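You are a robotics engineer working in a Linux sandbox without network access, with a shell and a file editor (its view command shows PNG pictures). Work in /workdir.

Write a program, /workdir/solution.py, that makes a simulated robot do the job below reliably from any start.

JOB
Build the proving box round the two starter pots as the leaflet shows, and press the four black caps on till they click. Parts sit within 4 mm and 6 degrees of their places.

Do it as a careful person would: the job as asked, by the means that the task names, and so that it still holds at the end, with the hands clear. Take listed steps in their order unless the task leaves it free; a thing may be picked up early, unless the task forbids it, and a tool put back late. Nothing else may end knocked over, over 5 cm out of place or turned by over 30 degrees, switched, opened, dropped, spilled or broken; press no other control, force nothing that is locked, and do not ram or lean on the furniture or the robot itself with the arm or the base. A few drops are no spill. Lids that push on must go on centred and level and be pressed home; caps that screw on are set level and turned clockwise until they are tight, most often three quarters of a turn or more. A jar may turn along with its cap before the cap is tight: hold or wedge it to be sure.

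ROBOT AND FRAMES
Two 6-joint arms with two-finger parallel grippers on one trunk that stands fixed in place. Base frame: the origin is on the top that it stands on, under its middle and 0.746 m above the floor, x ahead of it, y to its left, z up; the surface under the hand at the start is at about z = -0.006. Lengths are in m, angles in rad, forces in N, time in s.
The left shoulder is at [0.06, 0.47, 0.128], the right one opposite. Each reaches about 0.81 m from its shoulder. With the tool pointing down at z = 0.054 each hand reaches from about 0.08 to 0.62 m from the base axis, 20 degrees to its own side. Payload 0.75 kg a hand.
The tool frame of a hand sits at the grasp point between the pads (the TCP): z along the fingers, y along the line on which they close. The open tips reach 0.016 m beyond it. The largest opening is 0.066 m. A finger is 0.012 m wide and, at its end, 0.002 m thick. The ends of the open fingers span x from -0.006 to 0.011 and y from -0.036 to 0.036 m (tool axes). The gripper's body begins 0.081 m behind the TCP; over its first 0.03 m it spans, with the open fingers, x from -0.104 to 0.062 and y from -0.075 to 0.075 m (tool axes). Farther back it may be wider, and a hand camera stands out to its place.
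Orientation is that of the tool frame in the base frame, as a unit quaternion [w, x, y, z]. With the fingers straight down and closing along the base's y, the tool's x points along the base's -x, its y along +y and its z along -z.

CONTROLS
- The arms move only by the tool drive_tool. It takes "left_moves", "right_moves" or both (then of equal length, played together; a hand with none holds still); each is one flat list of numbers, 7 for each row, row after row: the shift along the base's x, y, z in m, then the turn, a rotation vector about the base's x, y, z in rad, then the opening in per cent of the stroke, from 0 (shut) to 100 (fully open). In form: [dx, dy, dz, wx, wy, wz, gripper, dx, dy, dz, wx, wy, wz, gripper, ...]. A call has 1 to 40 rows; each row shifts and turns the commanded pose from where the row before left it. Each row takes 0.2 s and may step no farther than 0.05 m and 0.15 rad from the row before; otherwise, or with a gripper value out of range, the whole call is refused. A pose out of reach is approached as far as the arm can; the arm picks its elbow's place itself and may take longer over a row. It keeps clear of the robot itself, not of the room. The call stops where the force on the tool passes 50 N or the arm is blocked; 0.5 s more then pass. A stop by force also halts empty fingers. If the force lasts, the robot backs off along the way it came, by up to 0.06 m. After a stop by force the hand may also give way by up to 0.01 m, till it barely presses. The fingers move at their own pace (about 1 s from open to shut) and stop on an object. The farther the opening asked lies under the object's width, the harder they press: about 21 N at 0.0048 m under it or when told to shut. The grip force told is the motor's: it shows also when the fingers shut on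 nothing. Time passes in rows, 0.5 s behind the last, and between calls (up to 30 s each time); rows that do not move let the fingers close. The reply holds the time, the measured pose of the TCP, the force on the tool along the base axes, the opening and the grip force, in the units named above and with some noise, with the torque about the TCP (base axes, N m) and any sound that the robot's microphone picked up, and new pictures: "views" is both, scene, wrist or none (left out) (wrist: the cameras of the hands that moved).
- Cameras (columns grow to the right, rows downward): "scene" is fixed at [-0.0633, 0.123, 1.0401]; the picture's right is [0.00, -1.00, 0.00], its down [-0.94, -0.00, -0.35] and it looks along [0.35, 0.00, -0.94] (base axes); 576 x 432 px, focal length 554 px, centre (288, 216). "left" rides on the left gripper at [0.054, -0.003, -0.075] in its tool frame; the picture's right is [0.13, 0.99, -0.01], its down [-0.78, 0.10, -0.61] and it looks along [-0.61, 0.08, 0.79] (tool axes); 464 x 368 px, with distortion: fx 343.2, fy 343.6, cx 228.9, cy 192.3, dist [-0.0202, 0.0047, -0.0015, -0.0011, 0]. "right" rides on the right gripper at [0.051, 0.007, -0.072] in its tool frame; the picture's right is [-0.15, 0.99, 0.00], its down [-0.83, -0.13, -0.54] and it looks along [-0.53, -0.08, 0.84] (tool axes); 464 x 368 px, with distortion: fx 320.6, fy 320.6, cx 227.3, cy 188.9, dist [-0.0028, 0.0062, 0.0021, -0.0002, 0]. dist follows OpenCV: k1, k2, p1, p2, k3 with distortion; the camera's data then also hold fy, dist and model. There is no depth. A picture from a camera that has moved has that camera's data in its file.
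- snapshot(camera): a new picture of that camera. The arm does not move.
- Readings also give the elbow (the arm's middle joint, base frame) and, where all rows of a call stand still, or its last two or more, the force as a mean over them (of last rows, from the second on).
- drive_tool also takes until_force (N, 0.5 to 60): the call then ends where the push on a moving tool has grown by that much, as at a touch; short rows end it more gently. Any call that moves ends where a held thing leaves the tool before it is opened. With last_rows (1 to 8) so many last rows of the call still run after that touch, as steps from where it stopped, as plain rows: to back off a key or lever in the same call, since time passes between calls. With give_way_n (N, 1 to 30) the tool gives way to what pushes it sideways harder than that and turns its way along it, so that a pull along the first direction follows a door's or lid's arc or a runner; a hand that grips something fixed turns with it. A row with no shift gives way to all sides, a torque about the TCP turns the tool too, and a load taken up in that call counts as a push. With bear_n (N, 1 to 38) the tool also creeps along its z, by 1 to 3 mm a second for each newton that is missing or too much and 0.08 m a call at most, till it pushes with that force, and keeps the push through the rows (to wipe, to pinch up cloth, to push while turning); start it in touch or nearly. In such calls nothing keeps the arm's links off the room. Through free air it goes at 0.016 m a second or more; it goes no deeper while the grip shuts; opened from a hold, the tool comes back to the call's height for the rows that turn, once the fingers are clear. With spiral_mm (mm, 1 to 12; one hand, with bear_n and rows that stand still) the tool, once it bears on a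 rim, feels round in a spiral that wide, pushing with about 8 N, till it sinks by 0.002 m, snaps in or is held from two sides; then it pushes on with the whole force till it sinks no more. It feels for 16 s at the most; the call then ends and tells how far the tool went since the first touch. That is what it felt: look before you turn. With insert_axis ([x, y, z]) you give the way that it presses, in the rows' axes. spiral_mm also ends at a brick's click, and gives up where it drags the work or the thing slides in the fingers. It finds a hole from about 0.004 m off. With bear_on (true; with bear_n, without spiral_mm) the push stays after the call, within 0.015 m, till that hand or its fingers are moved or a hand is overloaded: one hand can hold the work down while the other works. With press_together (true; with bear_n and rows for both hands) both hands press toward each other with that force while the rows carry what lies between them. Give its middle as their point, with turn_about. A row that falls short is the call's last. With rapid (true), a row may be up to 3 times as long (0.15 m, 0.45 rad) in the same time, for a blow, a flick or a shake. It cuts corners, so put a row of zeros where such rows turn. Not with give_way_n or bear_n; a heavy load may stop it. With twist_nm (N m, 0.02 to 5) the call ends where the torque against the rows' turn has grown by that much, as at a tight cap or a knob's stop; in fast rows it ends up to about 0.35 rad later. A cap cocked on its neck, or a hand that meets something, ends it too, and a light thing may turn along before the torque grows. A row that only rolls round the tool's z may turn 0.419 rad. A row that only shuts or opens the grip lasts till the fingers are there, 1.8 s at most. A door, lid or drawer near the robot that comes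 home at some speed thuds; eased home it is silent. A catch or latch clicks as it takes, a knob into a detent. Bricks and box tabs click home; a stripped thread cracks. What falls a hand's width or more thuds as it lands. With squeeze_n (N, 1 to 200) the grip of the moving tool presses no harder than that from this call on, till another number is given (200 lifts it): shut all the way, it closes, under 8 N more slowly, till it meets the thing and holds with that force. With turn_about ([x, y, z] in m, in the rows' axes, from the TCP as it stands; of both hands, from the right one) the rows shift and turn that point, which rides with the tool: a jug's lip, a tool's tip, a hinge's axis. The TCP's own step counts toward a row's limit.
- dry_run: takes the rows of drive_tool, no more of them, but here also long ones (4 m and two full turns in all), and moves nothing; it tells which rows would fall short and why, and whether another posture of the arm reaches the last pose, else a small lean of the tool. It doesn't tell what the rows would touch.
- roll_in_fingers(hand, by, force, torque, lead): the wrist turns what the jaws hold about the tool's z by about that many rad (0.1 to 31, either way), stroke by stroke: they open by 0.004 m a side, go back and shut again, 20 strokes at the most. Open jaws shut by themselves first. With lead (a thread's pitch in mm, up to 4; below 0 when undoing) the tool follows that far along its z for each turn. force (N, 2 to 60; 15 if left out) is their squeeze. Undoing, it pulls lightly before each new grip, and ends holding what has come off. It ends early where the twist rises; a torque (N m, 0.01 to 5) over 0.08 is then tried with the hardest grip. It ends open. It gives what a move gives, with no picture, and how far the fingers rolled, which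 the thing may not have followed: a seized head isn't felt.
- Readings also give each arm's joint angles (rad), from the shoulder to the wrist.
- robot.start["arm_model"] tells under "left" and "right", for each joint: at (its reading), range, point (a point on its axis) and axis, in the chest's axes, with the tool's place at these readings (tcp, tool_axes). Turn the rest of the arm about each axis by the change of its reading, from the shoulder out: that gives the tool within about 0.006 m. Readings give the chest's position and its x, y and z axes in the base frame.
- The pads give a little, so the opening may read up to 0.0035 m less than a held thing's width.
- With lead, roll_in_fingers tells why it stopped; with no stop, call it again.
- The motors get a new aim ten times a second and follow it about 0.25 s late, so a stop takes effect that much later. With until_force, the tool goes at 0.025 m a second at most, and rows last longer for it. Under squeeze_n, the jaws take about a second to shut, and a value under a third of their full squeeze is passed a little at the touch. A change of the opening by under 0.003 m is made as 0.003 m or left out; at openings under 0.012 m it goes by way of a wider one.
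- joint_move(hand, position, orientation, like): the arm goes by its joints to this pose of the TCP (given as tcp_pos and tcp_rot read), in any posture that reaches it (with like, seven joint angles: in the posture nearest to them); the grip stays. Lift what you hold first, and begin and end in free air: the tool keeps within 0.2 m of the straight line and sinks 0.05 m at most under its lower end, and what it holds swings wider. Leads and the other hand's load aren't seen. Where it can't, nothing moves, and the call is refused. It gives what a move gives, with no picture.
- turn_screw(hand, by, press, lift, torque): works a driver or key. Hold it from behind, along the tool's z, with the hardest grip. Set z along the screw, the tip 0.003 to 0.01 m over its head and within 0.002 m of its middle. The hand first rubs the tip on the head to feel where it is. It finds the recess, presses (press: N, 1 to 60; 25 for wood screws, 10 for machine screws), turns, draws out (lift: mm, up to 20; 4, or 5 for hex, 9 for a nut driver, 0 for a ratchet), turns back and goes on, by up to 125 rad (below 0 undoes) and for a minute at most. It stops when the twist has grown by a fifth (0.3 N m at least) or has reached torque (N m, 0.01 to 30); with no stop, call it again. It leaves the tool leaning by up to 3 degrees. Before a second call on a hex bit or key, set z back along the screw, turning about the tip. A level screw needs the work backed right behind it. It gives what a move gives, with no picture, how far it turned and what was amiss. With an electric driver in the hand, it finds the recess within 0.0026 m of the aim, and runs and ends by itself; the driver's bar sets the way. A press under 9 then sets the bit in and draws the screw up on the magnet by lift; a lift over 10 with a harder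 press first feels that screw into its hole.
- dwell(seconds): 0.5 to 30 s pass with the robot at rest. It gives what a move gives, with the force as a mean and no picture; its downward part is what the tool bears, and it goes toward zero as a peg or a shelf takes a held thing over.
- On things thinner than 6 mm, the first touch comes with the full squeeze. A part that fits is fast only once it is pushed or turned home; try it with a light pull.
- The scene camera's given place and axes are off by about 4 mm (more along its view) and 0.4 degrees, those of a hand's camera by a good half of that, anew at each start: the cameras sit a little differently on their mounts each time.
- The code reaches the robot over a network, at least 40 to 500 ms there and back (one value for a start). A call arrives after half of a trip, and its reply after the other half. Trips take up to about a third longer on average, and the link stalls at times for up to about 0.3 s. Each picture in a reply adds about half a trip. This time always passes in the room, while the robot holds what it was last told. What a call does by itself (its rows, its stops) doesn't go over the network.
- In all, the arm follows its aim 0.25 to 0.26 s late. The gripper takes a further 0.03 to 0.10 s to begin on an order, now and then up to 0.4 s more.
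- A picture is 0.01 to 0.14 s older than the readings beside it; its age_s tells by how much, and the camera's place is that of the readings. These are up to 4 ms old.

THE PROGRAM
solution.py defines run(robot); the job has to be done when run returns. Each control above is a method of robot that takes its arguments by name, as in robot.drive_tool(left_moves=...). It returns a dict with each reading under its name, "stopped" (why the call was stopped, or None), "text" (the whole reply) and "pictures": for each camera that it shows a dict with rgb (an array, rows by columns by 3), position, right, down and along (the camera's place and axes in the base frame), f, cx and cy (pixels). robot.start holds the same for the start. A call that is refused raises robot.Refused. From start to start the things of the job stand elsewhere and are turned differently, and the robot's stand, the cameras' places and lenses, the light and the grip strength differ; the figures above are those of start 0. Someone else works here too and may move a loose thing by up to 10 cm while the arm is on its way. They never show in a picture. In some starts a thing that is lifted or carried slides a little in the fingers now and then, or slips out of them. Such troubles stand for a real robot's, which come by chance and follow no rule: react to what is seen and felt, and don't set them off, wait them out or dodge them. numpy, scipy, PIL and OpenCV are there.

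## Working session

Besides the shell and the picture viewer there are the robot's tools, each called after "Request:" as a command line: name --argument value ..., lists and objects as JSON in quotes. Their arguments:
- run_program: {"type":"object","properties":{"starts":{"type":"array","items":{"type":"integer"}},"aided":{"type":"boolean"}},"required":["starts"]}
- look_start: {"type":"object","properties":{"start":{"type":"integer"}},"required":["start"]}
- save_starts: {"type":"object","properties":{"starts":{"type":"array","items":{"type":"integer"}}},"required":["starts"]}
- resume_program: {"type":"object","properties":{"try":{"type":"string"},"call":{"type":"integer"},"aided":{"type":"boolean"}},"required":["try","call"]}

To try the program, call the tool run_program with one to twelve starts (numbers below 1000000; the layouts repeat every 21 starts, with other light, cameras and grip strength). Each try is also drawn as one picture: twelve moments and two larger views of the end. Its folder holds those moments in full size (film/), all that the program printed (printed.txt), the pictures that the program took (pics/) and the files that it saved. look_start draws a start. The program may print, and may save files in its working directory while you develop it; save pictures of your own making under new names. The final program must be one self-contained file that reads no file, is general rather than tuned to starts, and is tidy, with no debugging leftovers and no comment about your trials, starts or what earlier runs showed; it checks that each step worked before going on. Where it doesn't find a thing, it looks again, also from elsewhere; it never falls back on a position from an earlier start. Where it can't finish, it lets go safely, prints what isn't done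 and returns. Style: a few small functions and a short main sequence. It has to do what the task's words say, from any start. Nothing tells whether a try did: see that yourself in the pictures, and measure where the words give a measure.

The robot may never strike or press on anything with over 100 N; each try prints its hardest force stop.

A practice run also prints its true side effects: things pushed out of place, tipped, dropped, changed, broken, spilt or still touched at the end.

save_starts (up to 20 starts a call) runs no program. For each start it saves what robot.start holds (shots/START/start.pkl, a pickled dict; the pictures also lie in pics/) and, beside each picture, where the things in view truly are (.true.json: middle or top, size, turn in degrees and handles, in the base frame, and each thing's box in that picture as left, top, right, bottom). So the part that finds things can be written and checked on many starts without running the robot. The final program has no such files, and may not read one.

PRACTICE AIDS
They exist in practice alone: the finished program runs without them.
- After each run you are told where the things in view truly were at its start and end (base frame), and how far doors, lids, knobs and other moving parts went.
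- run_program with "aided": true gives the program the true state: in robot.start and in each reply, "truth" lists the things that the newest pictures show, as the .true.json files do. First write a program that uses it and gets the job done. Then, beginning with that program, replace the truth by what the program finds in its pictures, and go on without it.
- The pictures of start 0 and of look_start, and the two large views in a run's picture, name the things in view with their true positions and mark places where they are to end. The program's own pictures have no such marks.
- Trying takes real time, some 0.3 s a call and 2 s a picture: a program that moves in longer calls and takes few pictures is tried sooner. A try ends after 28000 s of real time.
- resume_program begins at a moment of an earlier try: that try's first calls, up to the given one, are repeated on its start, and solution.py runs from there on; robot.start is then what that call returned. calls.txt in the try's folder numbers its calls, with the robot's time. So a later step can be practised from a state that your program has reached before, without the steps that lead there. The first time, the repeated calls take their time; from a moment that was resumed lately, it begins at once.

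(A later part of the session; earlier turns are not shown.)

```bash
cd /workdir && cat src/h_parts.py src/i_moves.py src/m_job.py
```

```text
# ---------------------------------------------------------------- the parts and their seats

def grips(point, width, turns, lean, cost=0.0):
    """Ways to pinch a part at a point (mm): turned about its z, then leaning about the line of closing."""
    return [SimpleNamespace(point=np.array(point) * MM, width=width * MM, cost=cost,
                            axes=rot(EZ * angle * DEG) @ rot(EY * slant * DEG) @ DOWN)
            for angle in turns for slant in np.arange(-lean, lean + 1, 7.5)]


# How many turns about its z leave a part the same, how deep it goes into its seat and
# how exactly it must be held over it (mm), and its grips.
HANDLING = {
    BASE: (2, 0, 1, []),
    LEAFLET: (1, 0, 1, []),
    TUBE: (24, 0, 1, []),
    DISH: (2, 4, (0.7, 0.5), grips((0, 0, 15), 52, [0], 60) + grips((0, 25.2, 14), 1.6, [0, 180], 45, 0.7)
           + grips((49, 0, 14), 1.6, [90, 270], 45, 0.9)),
    SHELF: (2, 4, 0.7, grips((0, 0, 39), 10, [90], 60) + grips((0, 0, 39), 44, [0], 60)),
    RYE: (1, 4, 1, grips((0, 0, 55), 52, range(0, 360, 15), 45)),
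    WHEAT: (1, 4, 1, grips((0, 0, 55), 52, range(0, 360, 15), 45)),
    POST: (1, TENON, 0.6, grips((0, 0, 98), 20, range(0, 360, 90), 75)),
    PANEL: (2, POST_TOP - TENON, (0.9, 0.5), grips((0, 0, 87), 4, [0], 60)),
    PANE: (2, POST_TOP - TENON, (0.9, 0.5), grips((0, 0, 87), 4, [0], 60)),
    LID: (1, PIN_TOP - POST_TOP, 1, grips((0, -16, 22), 12, [0, 180], 60)),
    CAP: (24, PIN_TOP - POST_TOP - LID_TOP, 0.9, grips((0, 0, 11.5), 20, [0], 60)),
    THERMOMETER: (24, 42, 0.9, grips((0, 0, 50), 32, [0], 120) + grips((0, 0, 45.5), 32, [0], 150, 0.3)),
}
RACKED = (POST, PANEL, PANE)


class Part(Body):
    """A part of the kit."""

    def __init__(self, world, shape, doubtful=False):
        super().__init__(world, [Link(world)], shape, sized=shape is not LEAFLET)
        count, _, leeway, self.grips = HANDLING[shape]
        self.seat, self.origin, self.doubtful = None, None, doubtful
        self.alike = [turn(EZ * 2 * np.pi * k / count) for k in range(count)]
        sole = shape.corners[shape.corners[:, 2] < shape.low[2] + 0.1 * MM].max(0)
        self.feet = np.array([(-1, -1, 0), (1, -1, 0), (1, 1, 0), (-1, 1, 0)]) * sole
        along, across = np.broadcast_to(leeway, 2)
        self.tolerances = np.array([along, across, 2.5, 25, 25, 50 if count > 2 else along / max(norm(sole), 0.02)]) * MM

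    def hold(self, grip):
        """The pose of the tool in the part's frame."""
        return frame(grip.point * self.scale, grip.axes) @ frame(-PINCH)

    def relabel(self, twist):
        """Takes another frame on the part for its own."""
        link = self.chain[-1]
        link.value = link.value @ twist
        link.derive(adjoint(inverse(twist)) @ link.rows())


class Seat:
    """A place on the base (mm, degrees). It follows its guides: points on the parts in other seats."""

    def __init__(self, base, name, shape, place, angle=0, guides=()):
        self.ground, self.name, self.shape, self.guides, self.part = base, name, shape, guides, None
        self.place, self.axes = np.array(place) * MM, rot(EZ * angle * DEG)
        self.depth, self.fast = HANDLING[shape][1] * MM, False

    @property
    def entry(self):
        return self.depth * self.ground.scale

    @property
    def landmarks(self):
        """The base, and the parts on it that tell best where this seat is."""
        guides, bodies = [seat.part for seat, _ in self.guides], self.ground.world.bodies
        others = [body for body in bodies if body.seat and (body.shape in (POST, LID) or body in guides)]
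        return [self.ground, *others] if self.ground.shape else []

    @property
    def nominal(self):
        return self.ground.pose @ frame(self.place * self.ground.scale, self.axes)

    @property
    def pose(self):
        if not self.guides:
            return self.nominal
        meant = apply(self.ground.pose, [np.array(point) * MM * self.ground.scale for _, point in self.guides])
        found = np.array([apply(seat.part.pose @ inverse(seat.nominal), point)
                          for (seat, _), point in zip(self.guides, meant)])
        middle, levers = meant.mean(0), meant - meant.mean(0)
        twist = np.cross(levers, found - meant)[:, 2].sum() / ((levers ** 2).sum() + 1e-6)
        shift = (found - meant).mean(0) * (1, 1, 0)
        return frame(middle + shift, rot(EZ * twist)) @ frame(-middle) @ self.nominal

    def heights(self, part):
        """How far each of the part's feet is above its place."""
        return (apply(part.pose, part.feet) - apply(self.nominal, part.feet))[:, 2]

    def is_under(self, part):
        """Whether the part is in this seat or straight above it."""
        errors = min((difference(part.pose @ alike, self.nominal) for alike in part.alike), key=lambda step: norm(step[3:]))
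        return norm(errors[:2]) < 3.3 * MM and norm(errors[3:5 if len(part.alike) > 2 else 6]) < 5 * DEG

    def holds(self, part):
        return self.is_under(part) and self.heights(part).max() < 3.4 * MM


def spot(part, pose):
    """A place on the table, as a seat."""
    seat = Seat(part.world.table, "table", part.shape, (pose[:3, 3] - part.world.table.pose[:3, 3]) / MM)
    seat.axes, seat.depth = pose[:3, :3], 15 * MM if part.shape in RACKED else 0
    return seat


def leaflet(base):
    """The seats, in the order in which they are filled."""
    floor, eaves = BOARD + 1.1, BOARD + POST_TOP - TENON
    dish, shelf = Seat(base, "water dish", DISH, (0, 0, floor)), Seat(base, "pot shelf", SHELF, (0, 0, floor))
    pots = [Seat(base, name, shape, (x, 0, floor + SHELF_TOP + 1), 0, [(shelf, (x, 0, floor + SHELF_TOP))])
            for name, shape, x in (("rye pot", RYE, -RING), ("wheat pot", WHEAT, RING))]
    posts = [Seat(base, f"post {k + 1}", POST, (*corner, BOARD - TENON), 90 * k) for k, corner in enumerate(CORNERS)]
    tops = [(post, (*corner, eaves)) for post, corner in zip(posts, CORNERS)]
    panels = [Seat(base, f"{name} end panel", PANEL, (side, 0, BOARD), 90,
                   [(post, (x, 0.85 * y, z)) for post, (x, y, z) in tops if x == side])
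              for name, side in (("left", -85), ("right", 85))]
    panes = [Seat(base, f"{name} pane", PANE, (0, side, BOARD), 0,
                  [(post, (0.91 * x, y, z)) for post, (x, y, z) in tops if y == side])
             for name, side in (("back", 50), ("front", -50))]
    lid = Seat(base, "lid", LID, (0, 0, eaves), 0, tops)
    caps = [Seat(base, f"cap {k + 1}", CAP, (*corner, eaves + LID_TOP), 0, [(posts[k], (*corner, eaves + 15))])
            for k, corner in enumerate(CORNERS)]
    thermometer = Seat(base, "thermometer", THERMOMETER, (*VENT, eaves + LID_TOP - 42), 0, [(lid, (*VENT, eaves))])
    return [dish, shelf, *pots, *posts, *panels, *panes, lid, *caps, thermometer]


# ---------------------------------------------------------------- choosing arms and grips

STANDOFF, LIFT, HOVER, SPARE, RELEASE = 0.05, 0.035, 0.015, 0.016, 0.007
AWKWARD, IMPOSSIBLE = 3.5, 12


def best_posture(room, poses, opening, lift):
    """Of some poses of the tool, the handiest one: its cost and its number."""
    arm, choices = room.arm, []
    for number, pose in enumerate(poses):
        angles = arm.solve(pose) if pose[2, 2] < -0.25 else None
        if angles is not None:
            postures = [angles, arm.solve(backed(pose, STANDOFF)), arm.solve(raised(pose, lift))]
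            if all(item is not None and abs(item - angles).max() < 1 for item in postures):
                elbow, wrist = np.min(postures, axis=0)[[2, 4]]
                cost = 1 + pose[2, 2] + max(1.1 - elbow, 0) ** 2 + max(0.7 - wrist, 0) + 0.1 * angles[3] ** 2
                choices.append((cost + 0.01 * angles[5] ** 2, number, postures))
    best = (np.inf, 0)
    for cost, number, postures in sorted(choices):
        if cost < best[0]:
            crowding = max(room.crowding(angles, opening) for angles in postures[:2])
            if crowding < TOO_CROWDED + 0.1 * bool(arm.held):
                best = min(best, (cost + 2 * crowding ** 2 + 25 * max(crowding - 0.63, 0), number))
    return best


def best_release(room, part, hold, seat, width, budget=np.inf):
    """The cost of bringing a part so held into a seat, which way round, and how early it is let go.

    A part that slides deep into its seat may be let go a little early, to keep the hand off the box.
    """
    best, goal = (np.inf, 0, 0), seat.pose
    for early in np.arange(0, min(seat.entry - 0.025, 0.03), 0.007) if seat.entry > 0.03 else [0]:
        if 30 * early < min(budget, best[0]):
            poses = [raised(goal, early) @ alike @ hold for alike in part.alike]
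            cost, number = best_posture(room.near(part, goal), poses, width + RELEASE, seat.entry + HOVER - early)
            best = min(best, (cost + 30 * early, number, early))
    return best


def plan_move(part, start, seat, budget=IMPOSSIBLE, picks=None):
    """The arm and the grip that best bring the part from start into a seat; its cost is the budget if none does.

    Plans with the same start may share what they work out in picks.
    """
    best, goal = SimpleNamespace(cost=budget, part=part, seat=seat), seat.pose
    lift, picks = part.seat.entry + HOVER if part.seat else LIFT, {} if picks is None else picks
    for room in [Room(arm, part) for arm in part.world.arms]:
        for grip in sorted(part.grips, key=lambda item: item.cost + 2 * item.axes[2, 2]):
            holds, width = np.array(part.alike) @ part.hold(grip), grip.width * part.scale
            if grip.cost + 2 + sum((pose @ holds)[:, 2, 2].min() for pose in (start, goal)) < best.cost:
                if (key := (room.arm, id(grip))) not in picks:
                    picks[key] = best_posture(room.near(part, start), start @ holds, min(width + SPARE, STROKE), lift)
                cost, number = picks[key]
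                if cost < best.cost:
                    cost += grip.cost + best_release(room, part, holds[0], seat, width, best.cost - cost)[0]
                if cost < best.cost:
                    best = SimpleNamespace(cost=cost, part=part, seat=seat, arm=room.arm, width=width, hold=holds[number])
    return best


def stopovers(part):
    """Poses in which the part can be set down where it or another part has stood."""
    world = part.world
    places = [(body.origin, body.shape) for body in world.bodies if body.seat and body.origin is not None]
    poses = [pose for pose, shape in places if shape is part.shape]
    lying = Rotation.align_vectors([EZ], [LAID.get(part.shape, [EZ])[0]])[0].as_matrix()
    for (pose, shape), angle in itertools.product([(part.pose, part.shape), *places], range(0, 360, 30)):
        if shape not in RACKED and part.shape not in RACKED:
            axes, there = rot(EZ * angle * DEG) @ lying, apply(pose, shape.corners * world.scale)
            middle, own = axes @ part.shape.middle * world.scale, part.shape.corners @ axes.T * world.scale
            poses.append(frame((*(there.mean(0) - middle)[:2], there[:, 2].min() - own[:, 2].min()), axes))
    others = cKDTree(np.vstack([body.cloud() for body in world.bodies if body is not part]
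                               + holders(world) * (part.shape not in RACKED)))
    return [pose for pose in poses if others.query(apply(pose, part.shape.cloud[::3] * world.scale))[0].min() > 0.015]


def by_way_of_table(part, seat, budget):
    """The first half of an easy move with a stopover, or None."""
    best, picks = None, {}
    for tried, pose in enumerate(RANDOM.permutation(stopovers(part))):
        if tried < 16 or not best:
            left = budget - plan_move(part, pose, seat, budget).cost
            if left > 0 and (plan := plan_move(part, part.pose, spot(part, pose), left, picks)).cost < left:
                best, budget = plan, budget - left + plan.cost
    return best


def by_moving_up(part, seat, seats):
    """The move by which a twin of the part goes on to the seat and leaves its own one to it, or None."""
    twins = [other.part for other in seats if other.part and plan_move(part, part.pose, other).cost < IMPOSSIBLE]
    return next((plan for twin in twins if (plan := plan_move(twin, twin.pose, seat)).cost < IMPOSSIBLE), None)


def next_move(seats, parts):
    """Shares out the parts among the empty seats and gives the easiest move."""
    plans = [[plan_move(part, part.pose, seat) for part in parts] for seat in seats if not seat.part]
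    costs = np.array([[plan.cost for plan in row] for row in plans])
    best = min((plans[row][column] for row, column in zip(*linear_sum_assignment(costs ** 2))), key=lambda plan: plan.cost)
    part, seat = best.part, best.seat
    if best.cost == IMPOSSIBLE or best.cost > AWKWARD and part.shape not in RACKED:
        best = by_way_of_table(part, seat, best.cost - 1.5) or best
    if best.cost == IMPOSSIBLE and not (best := by_moving_up(part, seat, seats)):
        raise part.world.lose(part, "no grip brings it to its seat")
    return best


# ---------------------------------------------------------------- the job

def persist(tries, step, *arguments):
    """Repeats a step, whatever trouble it meets, till it tells that it is done."""
    reason = "it does not sit as it should"
    for _ in range(tries):
        try:
            if step(*arguments):
                return
        except Trouble as trouble:
            reason = str(trouble)
    raise Trouble(reason)


def unfinished(seats):
    """Notes which parts of a step are seen to sit well, and gives the seats and the parts that are left."""
    loose = [body for body in seats[0].ground.world.bodies if body.shape is seats[0].shape and not body.seat]
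    for seat, part in itertools.product(seats, loose):
        if not seat.part and seat.holds(part):
            part.attach(seat.ground)
            part.relabel(min(part.alike, key=lambda alike: norm(difference(part.pose @ alike, seat.nominal))))
            seat.part, part.seat = part, seat
    return [seat for seat in seats if not seat.part], [part for part in loose if not part.seat]


def fill(seats):
    """Seats one more part of a step of the leaflet, and tells whether the step is done."""
    base, (empty, loose) = seats[0].ground, unfinished(seats)
    if len(loose) < len(empty) or base not in base.world.bodies:
        look_again(base, seats[0].shape, len(empty) - len(loose))
        empty, loose = unfinished(seats)
    if empty and not loose:
        raise Trouble("it is not to be seen")
    if empty:
        plan = next_move(seats, loose)
        part, seat = plan.part, plan.seat
        move(plan)
        if seat in seats and seat.is_under(part) and not seat.holds(part) and seat.heights(part).max() < seat.entry:
            push_home(part, seat, 9)
    return not unfinished(seats)[0]


def press_caps(seats):
    """Presses on each cap that has not clicked yet, and tells whether all have. A cap that comes off again pops."""
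    world = seats[0].ground.world
    if world.clicks < sum(seat.fast for seat in seats):
        for seat in seats:
            seat.fast = False
    for seat in RANDOM.permutation(seats):
        if not seat.fast and (clicks := world.clicks) < len(seats):
            push_home(seat.part, seat, 45)
            seat.fast = world.clicks > clicks
    for seat in seats:
        seat.fast |= world.clicks >= len(seats)
    return world.clicks >= len(seats)


def withdraw(arm):
    if arm.held:
        set_down(arm)
    park(arm)
    return True


def build(base, seats):
    """Takes stock, then follows the leaflet step by step."""
    for arm in base.world.arms:
        fit([arm.view], arm.view.fingers)
    persist(4, take_stock, base)
    for shape, step in itertools.groupby(seats, lambda seat: seat.shape):
        step, base.world.clicks = list(step), 0
        persist(len(step) + 7, fill, step)
        if shape is CAP:
            persist(6, press_caps, step)


def run(robot):
    world = World()
    arms, base = [Arm(robot, world, name) for name in ("left", "right")], Part(world, BASE)
    seats = leaflet(base)
    try:
        build(base, seats)
        print("The box is built and its four caps are pressed on.")
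    except (Trouble, robot.Refused) as trouble:
        undone = [seat.name for seat in seats if not seat.part or seat.shape is CAP and not seat.fast]
        print(f"Not done: {', '.join(undone)}. The first of these failed because {trouble}.")
    for arm in arms + arms[:1]:
        with contextlib.suppress(Trouble, robot.Refused):
            persist(2, withdraw, arm)
```

```bash
cd /workdir && cat src/j_handle.py src/l_survey.py
```

```text
# ---------------------------------------------------------------- keeping track

def track(views, body, shift, twist, about=None, factors=(1,), riders=()):
    """Fits a body that may have moved a little since it was last seen, or, if that fits clearly better, more."""
    world, needed = body.world, 0.3 if body.shape is PANE else 0.45
    best = before = world.remember()
    for factor in factors:
        if needed + 0.003 * factor < 0.82:
            body.loosen(factor * np.array(shift), factor * np.array(twist), about)
            result = fit(views, [body, *riders], needed + 0.003 * factor)
            if result.good:
                best, needed = world.remember(), result.support + 0.025 + 2.5 / result.amount
            world.recall(before)
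    world.recall(best)
    return best is not before


def track_seat(views, seat):
    if seat.landmarks:
        base, *riders = seat.landmarks
        for rider in riders:
            rider.loosen((0.08, 0.08, 0.02), (0.04, 0.04, 0.3 if rider.shape is POST else 0.04))
        found = track(views, base, (0.1, 0.1, 0), (0, 0, 0.05), None, (1, 15, 50), riders)
        if not found and not riders and clearest(views, base, 1, 80):
            raise base.world.lose(base, "the base is not where it was")


def track_held(views, arm, factors=(1, 4, 12)):
    return track(views, arm.held, (0.4, 0.05, 0.4), (0.1, 0.7, 0.1), arm.hand.pose @ frame(PINCH), factors)


def still_there(views, part):
    found = track(views, part, 0.3, 0.3, frame(part.middle), (1, 8))
    return found and (part.shape is PANE or colour_match(views, part) > 0.15)


def observe(arm, seat):
    """Looks at the held part and its seat with both hands' cameras."""
    views = [arm.look(), arm.other.look()]
    track_seat(views, seat)
    return track_held(views, arm)


def observe_anew(arm, seat):
    """Looks at the held part and its seat from another side."""
    views = [arm.other.look()] if watch(arm.other, arm.held, seat) else [arm.look()]
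    track_seat(views, seat)
    return track_held(views, arm, (0.2, 4, 12))


# ---------------------------------------------------------------- handling parts

ROUGHLY, CLOSELY, FINELY = np.array([[3, 3, 8, 60, 60, 60], [1.6, 1.6, 3, 50, 50, 50], [0.9, 0.9, 3, 25, 25, 80]]) * MM


def check_on(arm, part, needed):
    """Makes sure from a few sides that a part is where it is thought to be."""
    views = views_of(arm, part.middle, (0.2, 0.32), 3) or views_of(arm, part.middle, (0.32, 0.5), 3)
    if not still_there(views, part) if views else needed:
        raise part.world.lose(part, "it is not where it was")
    return views


def approach(plan):
    """Brings the open hand near its grip and makes sure that the part is still there."""
    arm, part = plan.arm, plan.part
    make_room(arm)
    arm.opening = STROKE
    if part.doubtful:
        check_on(arm, part, False)
    travel(arm, arm.solve(backed(part.pose @ plan.hold, STANDOFF)))
    if not still_there(views := [arm.look()], part):
        views = check_on(arm, part, True)
        travel(arm, arm.solve(backed(part.pose @ plan.hold, STANDOFF)))
    if part.shape is POST and face_grooves(views, part):
        raise Trouble("its grooves face another way")


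def pick(plan):
    arm, part = plan.arm, plan.part
    approach(plan)
    goal, part.origin = part.pose @ plan.hold, part.origin if part.seat else part.pose
    arm.opening = min(plan.width + SPARE, STROKE)
    for pose, tolerances in ((backed(goal, 0.03), ROUGHLY), (goal, CLOSELY)):
        arm.glide(pose)
        arm.settle_at(pose, PINCH, tolerances)
    miss = (apply(inverse(arm.hand.pose) @ goal, PINCH) - PINCH) * (1, 0, 1)
    if norm(miss) > 3.5 * MM:
        arm.stops.append(arm.posture.angles)
        arm.glide(backed(goal, STANDOFF))
        raise Trouble("something is in the fingers' way")
    arm.open_to(0)
    if not 0.9 * plan.width - 2.6 * MM < arm.gap < plan.width + 3 * MM:
        arm.open_to(plan.width + SPARE)
        arm.glide(backed(goal, STANDOFF))
        raise part.world.lose(part, "the fingers missed it")
    part.put(arm.hand.pose @ frame(miss) @ inverse(plan.hold), arm.hand)
    play = 0.3 if part.shape.thin else 1.5
    part.loosen((1, 0.3 * play, 1), (play, 2, play), arm.hand.pose @ frame(PINCH))
    part.loosen((3 * part.shape.thin, 0, 0), 0, part.pose)
    arm.held = part


def lift_clear(arm):
    """Lifts the held part straight up till it is clear of its seat and its neighbours."""
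    part, things = arm.held, Room(arm).things
    if seat := part.seat:
        seat.part = part.seat = None
        arm.glide(raised(arm.hand.pose, seat.entry), 6 * MM, free=False)
    heights = np.arange(LIFT if part.pose[2, 3] < 0.1 else HOVER, 0.125, 0.01)
    gaps = (things.query(part.cloud() + (height - 8 * MM) * EZ, distance_upper_bound=5 * MM)[0].min() for height in heights)
    arm.glide(raised(arm.hand.pose, next((height for height, gap in zip(heights, gaps) if gap == np.inf), heights[0])))
    track_held([arm.look()], arm)


def carry_to(arm, seat, height):
    """The pose of the tool that puts the held part so high over its seat."""
    return raised(seat.pose, height) @ inverse(arm.held.pose) @ arm.hand.pose


def bring_over(arm, seat):
    """Carries the held part over its seat, and gives the height at which it has to be let go."""
    part = arm.held
    cost, number, early = best_release(Room(arm, part), part, inverse(part.pose) @ arm.hand.pose, seat, arm.gap)
    if cost == np.inf:
        raise Trouble("it sits badly in the fingers")
    part.relabel(inverse(part.alike[number]))
    make_room(arm)
    travel(arm, arm.solve(carry_to(arm, seat, seat.entry + HOVER)))
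    down = carry_to(arm, seat, early)
    arm.intent = [angles for angles in (arm.solve(down), arm.solve(backed(down, STANDOFF))) if angles is not None]
    watch(arm.other, part, seat)
    observe(arm, seat)
    return early


def line_up(arm, seat, failures):
    """Holds the part just above the mouth of its seat and looks till both are known well enough."""
    part = arm.held
    arm.glide(carry_to(arm, seat, seat.entry + 5 * MM))
    seen = observe(arm, seat)
    for looks in range(3):
        if not seen or looks < min(failures, 1) or looks < 2 and doubt(part, seat) > 0.65 * part.tolerances[0]:
            seen = observe_anew(arm, seat) or seen
    if not seen:
        raise Trouble("it is not to be seen in the hand")


def enter(arm, seat, failures):
    """Dips the held part into the mouth of its seat, and tells whether all its feet went in."""
    part = arm.held
    line_up(arm, seat, failures)
    aside = frame((*RANDOM.standard_normal(2) * 0.3 * MM * min(max(failures - 1, 0), 3), 0))
    foot = (inverse(arm.hand.pose) @ part.pose)[:3, 3]
    arm.settle_at(aside @ carry_to(arm, seat, seat.entry), foot, part.tolerances, 4.5 * MM, 20, heading(seat.pose))
    arm.dip(seat.heights(part).mean() - seat.entry + 4 * MM, foot, min(seat.entry, 7 * MM))
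    if seat.entry < 5 * MM:
        return seat.heights(part).mean() < 2 * MM or norm(difference(part.pose, seat.pose)[:2]) < MM
    observe(arm, seat)
    return seat.heights(part).max() < seat.entry - 4 * MM and norm(difference(part.pose, seat.pose)[:2]) < 3 * MM


def lower(arm, seat, goal):
    """Slides the part down its seat in short stages; where it sticks, the hand eases off and lines it up anew."""
    part, jams = arm.held, 0
    while jams < 4:
        before = seat.heights(part).mean()
        stage = max(before - 14 * MM, goal)
        arm.glide(carry_to(arm, seat, stage), 8 * MM, free=False)
        height = seat.heights(part).mean()
        if stage == goal and height < max(goal, 0) + 3 * MM:
            return
        if height > (before + stage) / 2:
            jams += 1
            arm.glide(carry_to(arm, seat, height + 2 * MM), free=False)
            observe(arm, seat)
    if height > max(goal + 6 * MM, 0.4 * seat.entry):
        raise Trouble("it jams in its seat")


def release(arm, ground):
    part, arm.held, arm.intent = arm.held, None, []
    part.attach(ground)
    arm.send([arm.aim_for(arm.posture.readings)])
    arm.open_to(arm.gap + RELEASE + 2 * MM)
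    arm.glide(backed(arm.hand.pose, STANDOFF))


def inspect(arm, part, seat):
    """Finds out where a part has come to rest in its seat. A sheet that slid down its grooves is still in them."""
    fall, thin, seen = max(seat.heights(part).mean(), 0), part.shape.thin, False
    part.put(raised(seat.pose, fall / 5), seat.ground)
    part.loosen((0.6, 0.6, 1 + 0.4 * fall / MM), 0.3 if thin else (0.7, 0.7, 1.5))
    for looks in range(3):
        views = [arm.other.look()] if looks and watch(arm.other, part, seat) else [arm.look(), arm.other.look()]
        track_seat(views, seat)
        seen = track(views, part, 1, 1, factors=(0,) if thin and seat.guides else (0, 3)) or seen
        if seen and doubt(part, seat) < 0.8 * MM and (looks or seat.holds(part)):
            break
    if not seen and not thin:
        raise part.world.lose(part, "it is not where it was let go")


def place(arm, seat):
    """Puts the held part into a seat and lets go."""
    lift_clear(arm)
    early = bring_over(arm, seat)
    if not any(enter(arm, seat, failures) for failures in range(8)):
        raise Trouble("it does not go in")
    lower(arm, seat, early or -2 * MM)
    release(arm, seat.ground)


def move(plan):
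    """Picks a part up and seats it. If that fails twice, the part is put back."""
    arm, part, clicks = plan.arm, plan.part, plan.part.world.clicks
    pick(plan)
    for seat in [plan.seat] * 2 + [spot(part, part.origin)] * 2:
        try:
            place(arm, seat)
            seat.fast = part.world.clicks > clicks
            return inspect(arm, part, seat)
        except Trouble:
            if not arm.held:
                arm.glide(raised(arm.hand.pose, LIFT))
                raise
    set_down(arm)
    raise part.world.lose(part, "it could not be seated")


def set_down(arm):
    """Lowers the held part till something bears it, and lets go."""
    with contextlib.suppress(Trouble):
        height = np.inf
        while arm.hand.pose[2, 3] < height - 4 * MM:
            height = arm.hand.pose[2, 3]
            arm.glide(raised(arm.hand.pose, -12 * MM), free=False)
    if arm.held:
        release(arm, arm.world.table)


def touch(arm, target, point):
    """Brings a point of the hand down on a target."""
    goal = target @ frame(-point)
    arm.glide(raised(goal, 5 * MM))
    arm.settle_at(goal, point, FINELY, 5 * MM, 12)
    arm.dip(apply(arm.hand.pose, point)[2] - target[2, 3] + 2.5 * MM, point)


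def lowest_tip(axes):
    """The point with which the shut fingertips, held this way, meet a level face."""
    return TIP - np.clip(axes[2, 0] / 0.08, -1, 1) * 4.6 * MM * EX


def push_home(part, seat, hardest):
    """Bears on the middle of a part's top with the shut fingertips, harder and harder till it clicks."""
    corners = part.shape.corners
    top = corners[corners[:, 2] > part.shape.high[2] - 0.1 * MM].mean(0) * part.scale
    poses = [frame(apply(part.pose, top), grip.axes) @ frame(-lowest_tip(grip.axes))
             for grip in grips((0, 0, 0), 0, range(0, 360, 30), 45)]
    choices = [(*best_posture(Room(arm, part), poses, 0, HOVER), arm) for arm in part.world.arms]
    cost, number, arm = min(choices, key=lambda choice: choice[0])
    if cost == np.inf:
        raise Trouble("its top is out of reach")
    axes = poses[number][:3, :3]
    make_room(arm)
    arm.opening = 0
    travel(arm, arm.solve(raised(poses[number], HOVER)))
    arm.intent = [arm.solve(backed(poses[number], STANDOFF))]
    watch(arm.other, part, seat)
    views = [arm.look(), arm.other.look()]
    track_seat(views, seat)
    track(views, part, 0.3, 0.3)
    touch(arm, frame(apply(part.pose, top), axes), lowest_tip(axes))
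    arm.bear(hardest, lowest_tip(axes))
    arm.glide(backed(poses[number], STANDOFF))
    inspect(arm, part, seat)


# ---------------------------------------------------------------- taking stock

KIT = ((LEAFLET, 1), (LID, 1), (SHELF, 1), (RYE, 1), (WHEAT, 1), (DISH, 1), (PANEL, 2), (POST, 4), (PANE, 2), (CAP, 4),
       (THERMOMETER, 1), (TUBE, 1))


def tour_stops(arm):
    for waist, near, far, way in ((-0.05, 0.17, 0.3, 1), (-0.65, 0.22, 0.38, -1), (-1.3, 0.28, 0.38, 1)):
        outward = frame(arm.shoulder * (1, 1, 0), rot(EZ * np.sign(arm.shoulder[1]) * waist))
        for reach, roll in ((far, -2.2), (far, -0.4), (near, 0.4), (far, 2.2)):
            axes = rot(EZ * (way * roll + RANDOM.uniform(-0.2, 0.2))) @ rot(EY * 0.1) @ DOWN
            if (angles := arm.solve(outward @ frame((reach, 0, ALOFT), axes))) is not None:
                yield angles


def tour(arm):
    """Views of the arm's half of the table, from high up and from several sides."""
    make_room(arm)
    park(arm)
    arm.opening, views = STROKE, []
    with contextlib.suppress(Trouble):
        for stop in tour_stops(arm):
            arm.traverse(joint_path(arm, [arm.posture.angles, stop]))
            views.append(arm.look(lasting=True))
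    return views


def views_of(arm, focus, distances, count):
    """Some views of a place, from wherever the arm can get."""
    make_room(arm)
    return [arm.look(lasting=True) for _ in range(count) if reach_any(arm, viewpoints(arm, focus, distances, (5, 50)))]


def find_base(studies, base):
    """Finds the base, its front toward the robot; its edges also tell the arms' errors."""
    views, world = [study.view for study in studies], base.world
    guesses = [(*guess, study.view) for study in studies for guess in likely_poses([study], base, (EZ,))[:1]]
    for _, pose, view in sorted(guesses, key=lambda guess: -guess[0])[:5]:
        base.put(frame((*pose[:2, 3], world.table.pose[2, 3]), rot(EZ * (heading(pose) % np.pi - np.pi))), world.table)
        base.loosen((25, 25, 0), (0, 0, 4))
        if fit([view], [base], 0.6).good:
            for other in clearest([item for item in views if item is not view], base, len(views), 40):
                fit([other], [base], 0.6)
            return world.bodies.append(base)
    raise Trouble("the base is not to be seen")


def survey(base):
    """Looks all over the table and at the base."""
    world = base.world
    views = [view for arm in world.arms for view in tour(arm)]
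    if base not in world.bodies:
        find_base(studied(views), base)
    for arm in world.arms[::-1]:
        for view in views_of(arm, base.middle, (0.42, 0.55), 3):
            fit([view], [base], 0.6)
            fit([view], view.fingers)
            views.append(view)
    return studied(views)


def over_clutter(votes):
    """The cells that lie over all that seems to stand on the table."""
    evidence = np.cumsum(np.clip(votes, -3, 2) * np.exp(-CELLS[..., 2] / 0.06) * ~OVER_FEET, 2)
    heights = np.uint8((evidence.argmax(2) + 1) * (evidence.max(2) > 0))
    heights = cv2.dilate(cv2.medianBlur(heights, 3), np.ones((3, 3), np.uint8))
    return np.arange(CELLS.shape[2]) >= heights[..., None]


def free_room(base):
    """Frees the room near the kit for the arms, as far as it was seen to be empty."""
    world, heights = base.world, CELLS[..., 2]
    kit = np.vstack([body.cloud()[::5, :2] for body in world.bodies if body.shape is not LEAFLET])
    world.off_kit = np.minimum(world.off_kit, cKDTree(kit).query(CELLS[:, :, :1, :2])[0])
    near = (world.off_kit < 0.2) & (abs(apply(inverse(base.pose), CELLS)[..., :2]) < (0.76, 0.33)).all(-1)
    world.off_unknown = room_round(near & (over_clutter(world.clutter + 0.7) | (world.off_kit < 0.04)))
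    world.off_clutter = room_round(over_clutter(world.clutter - 1.5) | (heights < np.where(world.off_kit < 0.03, 0.13, 0.05)))


def take_stock(base):
    studies = survey(base)
    for shape, count in KIT:
        find(studies, shape, count)
    for study in studies:
        study.hide([], 0)
        numbers, shown = study.look_up(CELLS)
        base.world.clutter += shown * study.strangeness()[numbers]
    free_room(base)
    return True


def look_again(base, shape, count):
    """Looks for missing parts: round the place where one was lost, else all over the table."""
    world = base.world
    focus, world.lost, studies = world.lost, None, []
    if focus is not None and base in world.bodies:
        nearest = min(world.arms, key=lambda arm: norm(arm.shoulder - focus))
        studies = studied(views_of(nearest, focus, (0.33, 0.48), 5))
    studies = studies or survey(base)
    if count and not find(studies, shape, count):
        find(studies, shape, count, fallen=True)
    free_room(base)
```

```bash
cd /workdir && cat src/k_find.py; cat ed.py sm.sh; cat t61.py
```

```text
# ---------------------------------------------------------------- finding things in pictures

BENCH = np.moveaxis(np.mgrid[-0.04:0.72:0.004, -0.76:0.76:0.004, :1], 0, -1)[:, :, 0]
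SIGHTS = unit(np.array([cell for cell in itertools.product(range(-2, 3), repeat=3) if 2 in np.abs(cell)]))
EDGES, AHEAD, FACES = slice(0, 28), slice(28, 56), slice(56, 70)
SLANTS, BARE_SPREAD = 8, np.float32([0.25, 0.03, 0.05])

# Which of its own axes may point up where a part is laid out, and where it has fallen.
LAID = {THERMOMETER: (EX, -EZ, EZ)}
FALLEN = {POST: (EX, -EX, EY, -EY), CAP: (EX,), RYE: (EX, -EX, EY, -EY), WHEAT: (EX, -EX, EY, -EY)}
FAINT = (POST, PANEL, PANE, TUBE, LEAFLET)


@functools.cache
def sketches(shape):
    """For each line of sight: some points on the shape's edges, and some on its faces with their colours."""
    drawn = []
    for eye in shape.middle + SIGHTS * (0.35 + shape.radius):
        index = shape.contour(eye)
        toward = shape.points[index] - eye
        index = index[shape.cast(eye, unit(toward))[0] > norm(toward, axis=1) - 2 * MM]
        index = index[np.linspace(0, len(index) - 1, 28).astype(int)] if len(index) else np.zeros(28, int)
        rays = unit(RANDOM.uniform(shape.low, shape.high, (200, 3)) - eye)
        reach, plane = shape.cast(eye, rays)
        hits = np.resize(np.flatnonzero(reach < np.inf), 14)
        material = shape.materials[shape.owner[plane[hits]]]
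        if shape is PANE:
            material[::2] = MATERIAL["glass before table"]
        points = np.vstack([shape.points[index], (shape.points + shape.strides)[index], eye + (np.minimum(reach, 1) * rays.T).T[hits]])
        drawn.append((points - shape.middle, shaded(material, shape.planes[plane[hits], :3]), COLOUR_SPREADS[material]))
    return [np.array(item, np.float32) for item in zip(*drawn)]


class Study:
    """What a search needs to know of each pixel of a view."""

    def __init__(self, view, ground):
        self.view, self.colours, self.distances = view, view.colours.reshape(-1, 3), edge_distances(view)
        self.plain = np.float16(likeness(self.colours[:, None], ground, BARE_SPREAD).max(1))
        self.smooth = self.distances.min(0) > 16
        self.bare = self.smooth & (self.plain > 0.2)
        self.hide([], 0)

    def strangeness(self):
        """For each pixel: above 0 where it shows something unknown, below 0 on the ground, its shadows or known things."""
        view = self.view
        patches = cv2.connectedComponents(np.uint8(self.smooth & (self.plain > 0.0004)).reshape(view.size[::-1]))[1].ravel()
        shadowed = (np.bincount(patches, self.bare) > 0.2 * np.bincount(patches))[patches]
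        known = view.covered(view.world.bodies, 15).ravel()
        return np.select([known, self.bare, shadowed, self.plain > 0.2], [-0.6, -1.3, -0.7, 0.3], 1)

    def hide(self, bodies, margin):
        """From now on, all that lies behind the robot, or behind or just before these bodies, counts as unseen."""
        view, (width, height) = self.view, self.view.size.tolist()
        rays = view.rays(np.mgrid[1.5:height:4, 1.5:width:4][::-1].reshape(2, -1).T)
        reach = cast([body.frozen() for body in bodies], view.pose[:3, 3], rays).reach
        depths = np.minimum(reach, 9) * (rays @ view.pose[:3, 2]) - margin
        depths = cv2.resize(depths.reshape(-1, (width + 2) // 4), (width, height), interpolation=cv2.INTER_NEAREST)
        self.horizon = np.float16(np.where(view.covered(view.robot, 7), -9, depths)).ravel()

    def pixels(self, x, y, z):
        """For points in the camera's frame: their pixels' numbers, whether they are seen, their columns and rows."""
        (fx, fy), (cx, cy), (width, height) = (item.tolist() for item in (self.view.focal, self.view.centre, self.view.size))
        columns, rows = x / np.maximum(z, 0.001) * fx + cx, y / np.maximum(z, 0.001) * fy + cy
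        inside = (columns > 3) & (columns < width - 4) & (rows > 3) & (rows < height - 4)
        numbers = ((rows + 0.5).astype(np.int32) * width + (columns + 0.5).astype(np.int32)) * inside
        return numbers, inside & (z < self.horizon.take(numbers)), columns, rows

    def look_up(self, points):
        return self.pixels(*np.moveaxis(apply(inverse(self.view.pose), points), -1, 0))[:2]


def edge_distances(view):
    """For each slant and pixel: how many quarter pixels it is to an edge of that slant."""
    colours = view.colours / np.hypot((0.015, 0.009, 0.012), 2 * view.grain).astype(np.float32)
    colours[..., 1] = 1.7 * cv2.GaussianBlur(colours[..., 1], (0, 0), 1.2)
    across, down = (cv2.Sobel(colours, -1, *order, scale=12.5) for order in ((1, 0), (0, 1)))
    strongest = (across ** 2 + down ** 2).argmax(2)[..., None]
    across, down = (np.take_along_axis(slopes, strongest, 2)[..., 0] for slopes in (across, down))
    edges = cv2.Canny(across.astype(np.int16), down.astype(np.int16), 80, 150, L2gradient=True) > 0
    slants = np.arctan2(across, -down)
    distances = [cv2.distanceTransform(np.uint8(~edges | (abs(np.sin(slants - k * np.pi / SLANTS)) > 0.4)), cv2.DIST_L2, 3)
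                 for k in range(SLANTS)]
    return (4 * np.minimum(distances, 63)).astype(np.uint8).reshape(SLANTS, -1)


def ground_colours(views):
    """The colours that the table and the mats have in these views."""
    colours, found = np.vstack([view.colours[::9, ::9].reshape(-1, 3) for view in views]), []
    for material in (MATERIAL["table"], MATERIAL["mat"]):
        colour = COLOURS[material]
        for spread in np.geomspace(1.5 * COLOUR_SPREADS[material], BARE_SPREAD, 8):
            colour = np.average(colours, 0, likeness(colours, colour, 0.6 * spread) + 1e-12)
        found.append(colour)
    return np.float32(found)


def studied(views):
    grounds = {arm: ground_colours([view for view in views if view.arm is arm]) for arm in {view.arm for view in views}}
    return [Study(view, grounds[view.arm]) for view in views]


def likeness(colours, expected, spreads):
    return np.exp(((colours - expected) / spreads) ** 2 @ np.full(3, -0.15, np.float32))


def rough_scores(studies, part, middles, axes, blur):
    """For many poses of a part: how well the views show its edges and colours there."""
    sums, (points, colours, spreads) = np.zeros((4, len(middles))), sketches(part.shape)
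    for study in studies:
        view, pose = study.view, study.view.pose
        local = np.float32((middles - pose[:3, 3]) @ pose[:3, :3])
        near = np.flatnonzero((local[:, 2] > 0.05) & view.shows(view.project(middles), -300 * part.shape.radius))
        turned = np.float32(part.scale * pose[:3, :3].T @ axes[near])
        sight = ((local[near, None] @ turned)[:, 0] @ SIGHTS.T).argmin(1)
        numbers, shown, x, y = study.pixels(*(turned @ points[sight].swapaxes(1, 2) + local[near, :, None]).swapaxes(0, 1))
        slants = np.rint(np.arctan2(y[:, AHEAD] - y[:, EDGES], x[:, AHEAD] - x[:, EDGES]) * (SLANTS / np.pi))
        distances = study.distances[slants.astype(np.int32) % SLANTS, numbers[:, EDGES]]
        closeness = np.maximum(1 - distances / (4 + float(4 * blur * view.focal[0]) / local[near, 2:]), 0)
        alike = likeness(study.colours.take(numbers[:, FACES], 0), colours[sight], spreads[sight])
        terms = (closeness * shown[:, EDGES], shown[:, EDGES], alike * shown[:, FACES], shown[:, FACES])
        sums[:, near] += np.array([term.mean(1) for term in terms]) * (0.4 / norm(local[near], axis=1)) ** 2
    return sums[0] / (sums[1] + 0.3) * np.sqrt(sums[2] / (sums[3] + 0.3))


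def busy_spots(studies):
    """The spots of the table near which something unknown seems to stand."""
    votes = np.zeros(BENCH.shape[:2])
    for study in studies:
        numbers, shown = study.look_up(BENCH)
        votes += shown * np.where(study.bare[numbers], -2, 1)
    return BENCH[cv2.dilate(np.uint8(votes > 0), np.ones((9, 9), np.uint8)) > 0]


def promising_spots(studies, part, spots, pitch):
    """Those of these places for its middle that show the part's colours, best first. Over the box they lie higher."""
    for body in part.world.bodies:
        local = apply(inverse(body.pose), spots)
        if body.shape is LEAFLET:
            spots = spots[(abs(local[:, 0]) > body.shape.high[0] + 0.02) | (local[:, 1] < 0)]
        elif body.shape in (BASE, LID):
            over = (abs(local) < body.shape.high * body.scale)[:, :2].all(1)
            top = body.pose[2, 3] + body.shape.pieces[0].corners[:, 2].max() * body.scale
            spots = np.vstack([spots, spots[over] + (top - part.world.table.pose[2, 3] - 3 * MM) * EZ])
    materials, votes = np.unique(part.shape.materials), np.zeros(len(spots))
    if part.shape is PANE:
        materials = [*materials, MATERIAL["glass before table"]]
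    for study in studies:
        numbers, shown = study.look_up(spots)
        alike = likeness(study.colours[numbers[shown], None], COLOURS[materials] - 0.2 * EX, COLOUR_SPREADS[materials] + 0.1 * EX)
        votes[shown] += alike.max(1) - 0.35 - 0.2 * study.bare[numbers[shown]]
    spots = spots[np.argsort(-votes)[:(votes > 0).sum()]]
    return spots[np.sort(np.unique(np.floor(spots / pitch) @ (1, 1e3, 1e6), return_index=True)[1])]


def resting_poses(studies, part, ups, pitch):
    """A grid of the poses in which the part may rest, as its middles and axes."""
    middles, axes, busy = [], [], busy_spots(studies) + part.world.table.pose[:3, 3] + MAT_TOP / 2 * MM * EZ
    for up in ups:
        lying = Rotation.align_vectors([EZ], [up])[0].as_matrix()
        corners = (part.shape.corners - part.shape.middle) @ lying.T * part.scale
        sweep = 2 * np.pi / (len(part.alike) if up[2] else 1)
        count = math.ceil(sweep * norm(corners[:, :2], axis=1).max() / (1.5 * pitch))
        spots = promising_spots(studies, part, busy - corners[:, 2].min() * EZ, pitch)[:30000 // count]
        for angle in np.arange(count) * sweep / count:
            middles.append(spots)
            axes.append(np.broadcast_to(rot(EZ * angle) @ lying, (len(spots), 3, 3)))
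    return np.vstack(middles), np.vstack(axes)


def distinct(middles, scores, spacing, count):
    """The numbers of the best scores whose places lie apart."""
    chosen, left = [], np.argsort(-scores)
    while len(left) and len(chosen) < count:
        chosen.append(left[0])
        left = left[norm(middles[left] - middles[left[0]], axis=1) > spacing]
    return chosen


def likely_poses(studies, part, ups):
    """The poses at which the views look most like the part, best first."""
    radius = part.shape.radius
    pitch = min(3 * MM + radius / 9, 25 * MM)
    middles, axes = resting_poses(studies, part, ups, pitch)
    if not len(middles):
        return []
    scores = np.concatenate([rough_scores(studies, part, middles[k:k + 3000], axes[k:k + 3000], 1.5 * pitch)
                             for k in range(0, len(middles), 3000)])
    sway = np.array([0.3, 0.3, 6 if part.shape is POST else 2]) / max(radius, 0.03)
    for blur, count in zip(np.geomspace(1.3 * pitch, 2 * MM, 7), (70, 35, 20, 15, 12, 12, 12)):
        best = np.repeat(distinct(middles, scores, 1.2 * pitch, count), 30)
        shifts, turns = 0.015 * blur * RANDOM.standard_normal((2, len(best), 3)) * (np.arange(len(best)) % 30)[:, None]
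        middles, axes = middles[best] + shifts * (1, 1, 0.6), Rotation.from_rotvec(turns * sway).as_matrix() @ axes[best]
        scores = rough_scores(studies, part, middles, axes, blur)
        best = scores.reshape(-1, 30).argmax(1) + np.arange(0, len(best), 30)
        middles, axes, scores = middles[best], axes[best], scores[best]
    return [(scores[k], frame(middles[k], axes[k]) @ frame(-part.shape.middle * part.scale))
            for k in distinct(middles, scores, 2.2 * pitch, 12)]


def colour_match(views, part):
    """How well the pixels on the part have the colours of its materials rather than of what is behind it."""
    matches = [np.zeros(3)]
    for view in views:
        points = RANDOM.permutation(part.cloud())[:300]
        pixels = view.project(points + 2.5 * MM * unit(part.middle - points))
        pixels, solids = np.rint(pixels[view.shows(pixels)]).astype(int), view.scenery(part)
        hits = [cast(solids[first:], view.pose[:3, 3], view.rays(pixels)) for first in (0, 1)]
        alike, behind = (likeness(view.colours[pixels[:, 1], pixels[:, 0]], shaded(hit.material, hit.normal),
                                  COLOUR_SPREADS[hit.material]) * (hit.solid >= 0) for hit in hits)
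        matches.append(np.maximum(alike - 0.5 * behind, 0)[hits[0].solid == 0])
    return np.concatenate(matches).mean()


def clearest(views, part, count=5, least=2):
    """The views that show most of the part."""
    amounts = np.array([visible_edges(view, part).weight.sum() for view in views])
    return [views[k] for k in np.argsort(-amounts)[:count] if amounts[k] > least]


def levelled(pose, shape):
    """The pose turned about the part's middle till one of its axes is upright."""
    up = pose[:3, abs(pose[2, :3]).argmax()]
    middle = frame(apply(pose, shape.middle))
    return middle @ turn(np.cross(up, EZ) * np.sign(up[2])) @ inverse(middle) @ pose


def face_grooves(views, post):
    """Turns a post's frame by quarter turns till its grooves are where the views show them; tells if it did."""
    rows = [(7.6, POST_TOP)] * 2 + [(10, height) for height in (108, 90, 70, 50)]
    spots = np.array([(x, y, z) for x, z in rows for y in (-6, 0, 6)]) * MM * post.scale
    spots = np.vstack([apply(post.pose @ turn(EZ * side * np.pi / 2), spots) for side in range(4)])
    grooved = np.zeros(4)
    for view in views:
        pixels, toward = view.project(spots), spots - view.pose[:3, 3]
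        gaps = cast(view.scenery(post), view.pose[:3, 3], unit(toward)).reach - norm(toward, axis=1)
        seen = (view.shows(pixels) & (abs(gaps) < MM)).reshape(4, -1, 3).all(2)
        left, middle, right = np.log(view.sample(pixels) + 10).reshape(4, -1, 3, 3).transpose(2, 0, 1, 3)
        darkness = (np.minimum(left, right) - middle)[..., 0]
        width = norm(np.diff(pixels.reshape(4, -1, 3, 2), axis=2)[:, :, 0], axis=2)
        grooved += (seen * np.clip(width - 1.5, 0, 5) * np.clip(darkness - 0.05, -0.06, 0.12)).sum(1)
    quarters = (grooved + np.roll(grooved, -1) + (0.1, 0, 0, 0)).argmax()
    post.relabel(turn(EZ * quarters * np.pi / 2))
    return quarters > 0


def try_pose(views, part, pose, tilt):
    """Fits the part from about this pose, and tells how well it matches the views then."""
    part.put(pose, part.world.table)
    girth = norm((part.cloud() - part.middle)[:, :2], axis=1).max()
    part.loosen(2 + part.shape.radius / 0.06, (tilt, tilt, 2 + 0.2 / girth), frame(part.middle))
    return fit(views, [part], 0).support * (0.9 if part.shape is PANE else math.sqrt(colour_match(views, part)))


def best_way(views, part, pose):
    """The best of the ways in which the part can stand at about this pose."""
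    world, middle = part.world, frame(apply(pose, part.shape.middle * part.scale))
    part.put(pose, world.table)
    views, memory, trials = clearest(views, part), world.remember(), [SimpleNamespace(score=0)]
    if views and part.shape is POST:
        try_pose(views, part, pose, 2)
        face_grooves(views, part)
        pose = part.pose
        world.recall(memory)
    ways = [(levelled(pose, part.shape), 1), (pose, 4)]
    if part.shape in (LID, THERMOMETER):
        ways.append((middle @ turn(EZ * np.pi) @ inverse(middle) @ ways[0][0], 1))
    for guess, tilt in ways if views else ():
        score = try_pose(views, part, guess, tilt) - 0.005 * tilt
        trials.append(SimpleNamespace(score=score, views=views, pose=part.pose, tilt=tilt))
        world.recall(memory)
    return max(trials, key=lambda trial: trial.score)


def overlaps(part, pose):
    """Whether another thing is known to be where the upper half of the part would be."""
    points = apply(pose, part.shape.cloud * part.scale)
    known = cKDTree(np.vstack([body.cloud() for body in part.world.bodies]), balanced_tree=False)
    gaps = known.query(points[points[:, 2] >= np.median(points[:, 2])], distance_upper_bound=7 * MM)[0]
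    return np.isfinite(gaps).mean() > 0.3


def find(studies, shape, count, fallen=False):
    """Looks for so many more things of this shape, and adds those that it finds to the world."""
    views, world = [study.view for study in studies], studies[0].view.world
    probe, found = Part(world, shape), []
    for study in studies:
        study.hide([body for body in world.bodies if body.shape is not PANE], -0.05 if fallen else 0.04)
    guesses = likely_poses(studies, probe, LAID.get(shape, (EZ,)) + (FALLEN.get(shape, ()) if fallen else ()))
    guesses = [pose for score, pose in guesses if score > 0.1 and not overlaps(probe, pose)]
    for way in sorted((best_way(views, probe, pose) for pose in guesses[:count + 3]), key=lambda way: -way.score):
        margin = way.score - (0.38 if shape in FAINT else 0.45)
        if len(found) < count and margin > 0 and not overlaps(probe, way.pose):
            found.append(Part(world, shape, doubtful=margin < 0.06))
            try_pose(way.views, found[-1], way.pose, way.tilt)
            if shape in (RYE, WHEAT) and heading(found[-1].pose) > 0:
                found[-1].relabel(turn(EZ * np.pi))
            world.bodies.append(found[-1])
    return found
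def sub(f,a,b,n=1):
    p='/workdir/src/'+f+'.py'; s=open(p).read(); assert s.count(a)>=1,(f,a); assert n==0 or s.count(a)==n,(f,a,s.count(a)); open(p,'w').write(s.replace(a,b))
def fn(f,name,new,indent=''):
    "replace a def/class block"
    import re
    p='/workdir/src/'+f+'.py'; L=open(p).read().split('\n')
    i=[k for k,l in enumerate(L) if re.match(indent+r'(def|class) '+name+r'\b',l)]; assert len(i)==1,(name,i); i=i[0]; j=i+1
    while j<len(L) and (not L[j].strip() or L[j].startswith(indent+' ')): j+=1
    while not L[j-1].strip(): j-=1
    while L[i-1].startswith(indent+'@'): i-=1
    if not new:
        while i and not L[i-1].strip(): i-=1
    open(p,'w').write('\n'.join(L[:i]+(new.strip('\n').split('\n') if new else [])+L[j:]))
#!/bin/bash
# summary of a run: anything unusual
for d in runs/$1_start*; do echo "== $d $(tail -1 $d/dev.txt | cut -c1-100)"; ./sl.sh $(basename $d) | grep -E "TROUBLE|MISSED|OFF|NOTFOUND|Trace|Error|PLAN table|PUSH [^c]" | cut -c1-${3:-130} | head -${2:-12}; done
from t41 import *
from t1 import truth
import multiprocessing as mp
NM={DISH:'dish',PANEL:'end panel',PANE:'window pane'}
def one(run):
    studies,base=first(run); w=base.world; n=int(run.split('start')[1])%21; T=truth(n) if n!=20 else []; s=run[4:]
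    for shape in [SHAPES[k] for k in sys.argv[1].split(',')]:
        old=[b for b in w.bodies if b.shape is shape]; w.bodies=[b for b in w.bodies if b.shape is not shape]
        F=core.find(studies,shape,1 if shape is DISH else 2); s+=' '+str(sorted(DEV.ways)[::-1][:len(old)+1])
        for p in F:
            t=min([t for t in T if NM[shape] in t['name']] or [dict(centre=old[0].middle,tilt=-1)],key=lambda t:norm(t['centre']-p.middle))
            c=apply(p.pose,(shape.low+shape.high)/2*p.scale)
            s+=' %s t%.0f/%d'%(fmt((c-t['centre'])/MM),math.acos(p.pose[2,2]*.99999)/DEG,t['tilt'])
    return s
if len(sys.argv)>2: exec(sys.argv[2])
with mp.Pool(2,maxtasksperchild=1) as P:
    for s in P.imap(one,[f[5:] for f in sorted(glob.glob('runs/01[78]_start*')) if glob.glob(f+'/fits/views*')]): print(s,flush=True)
```

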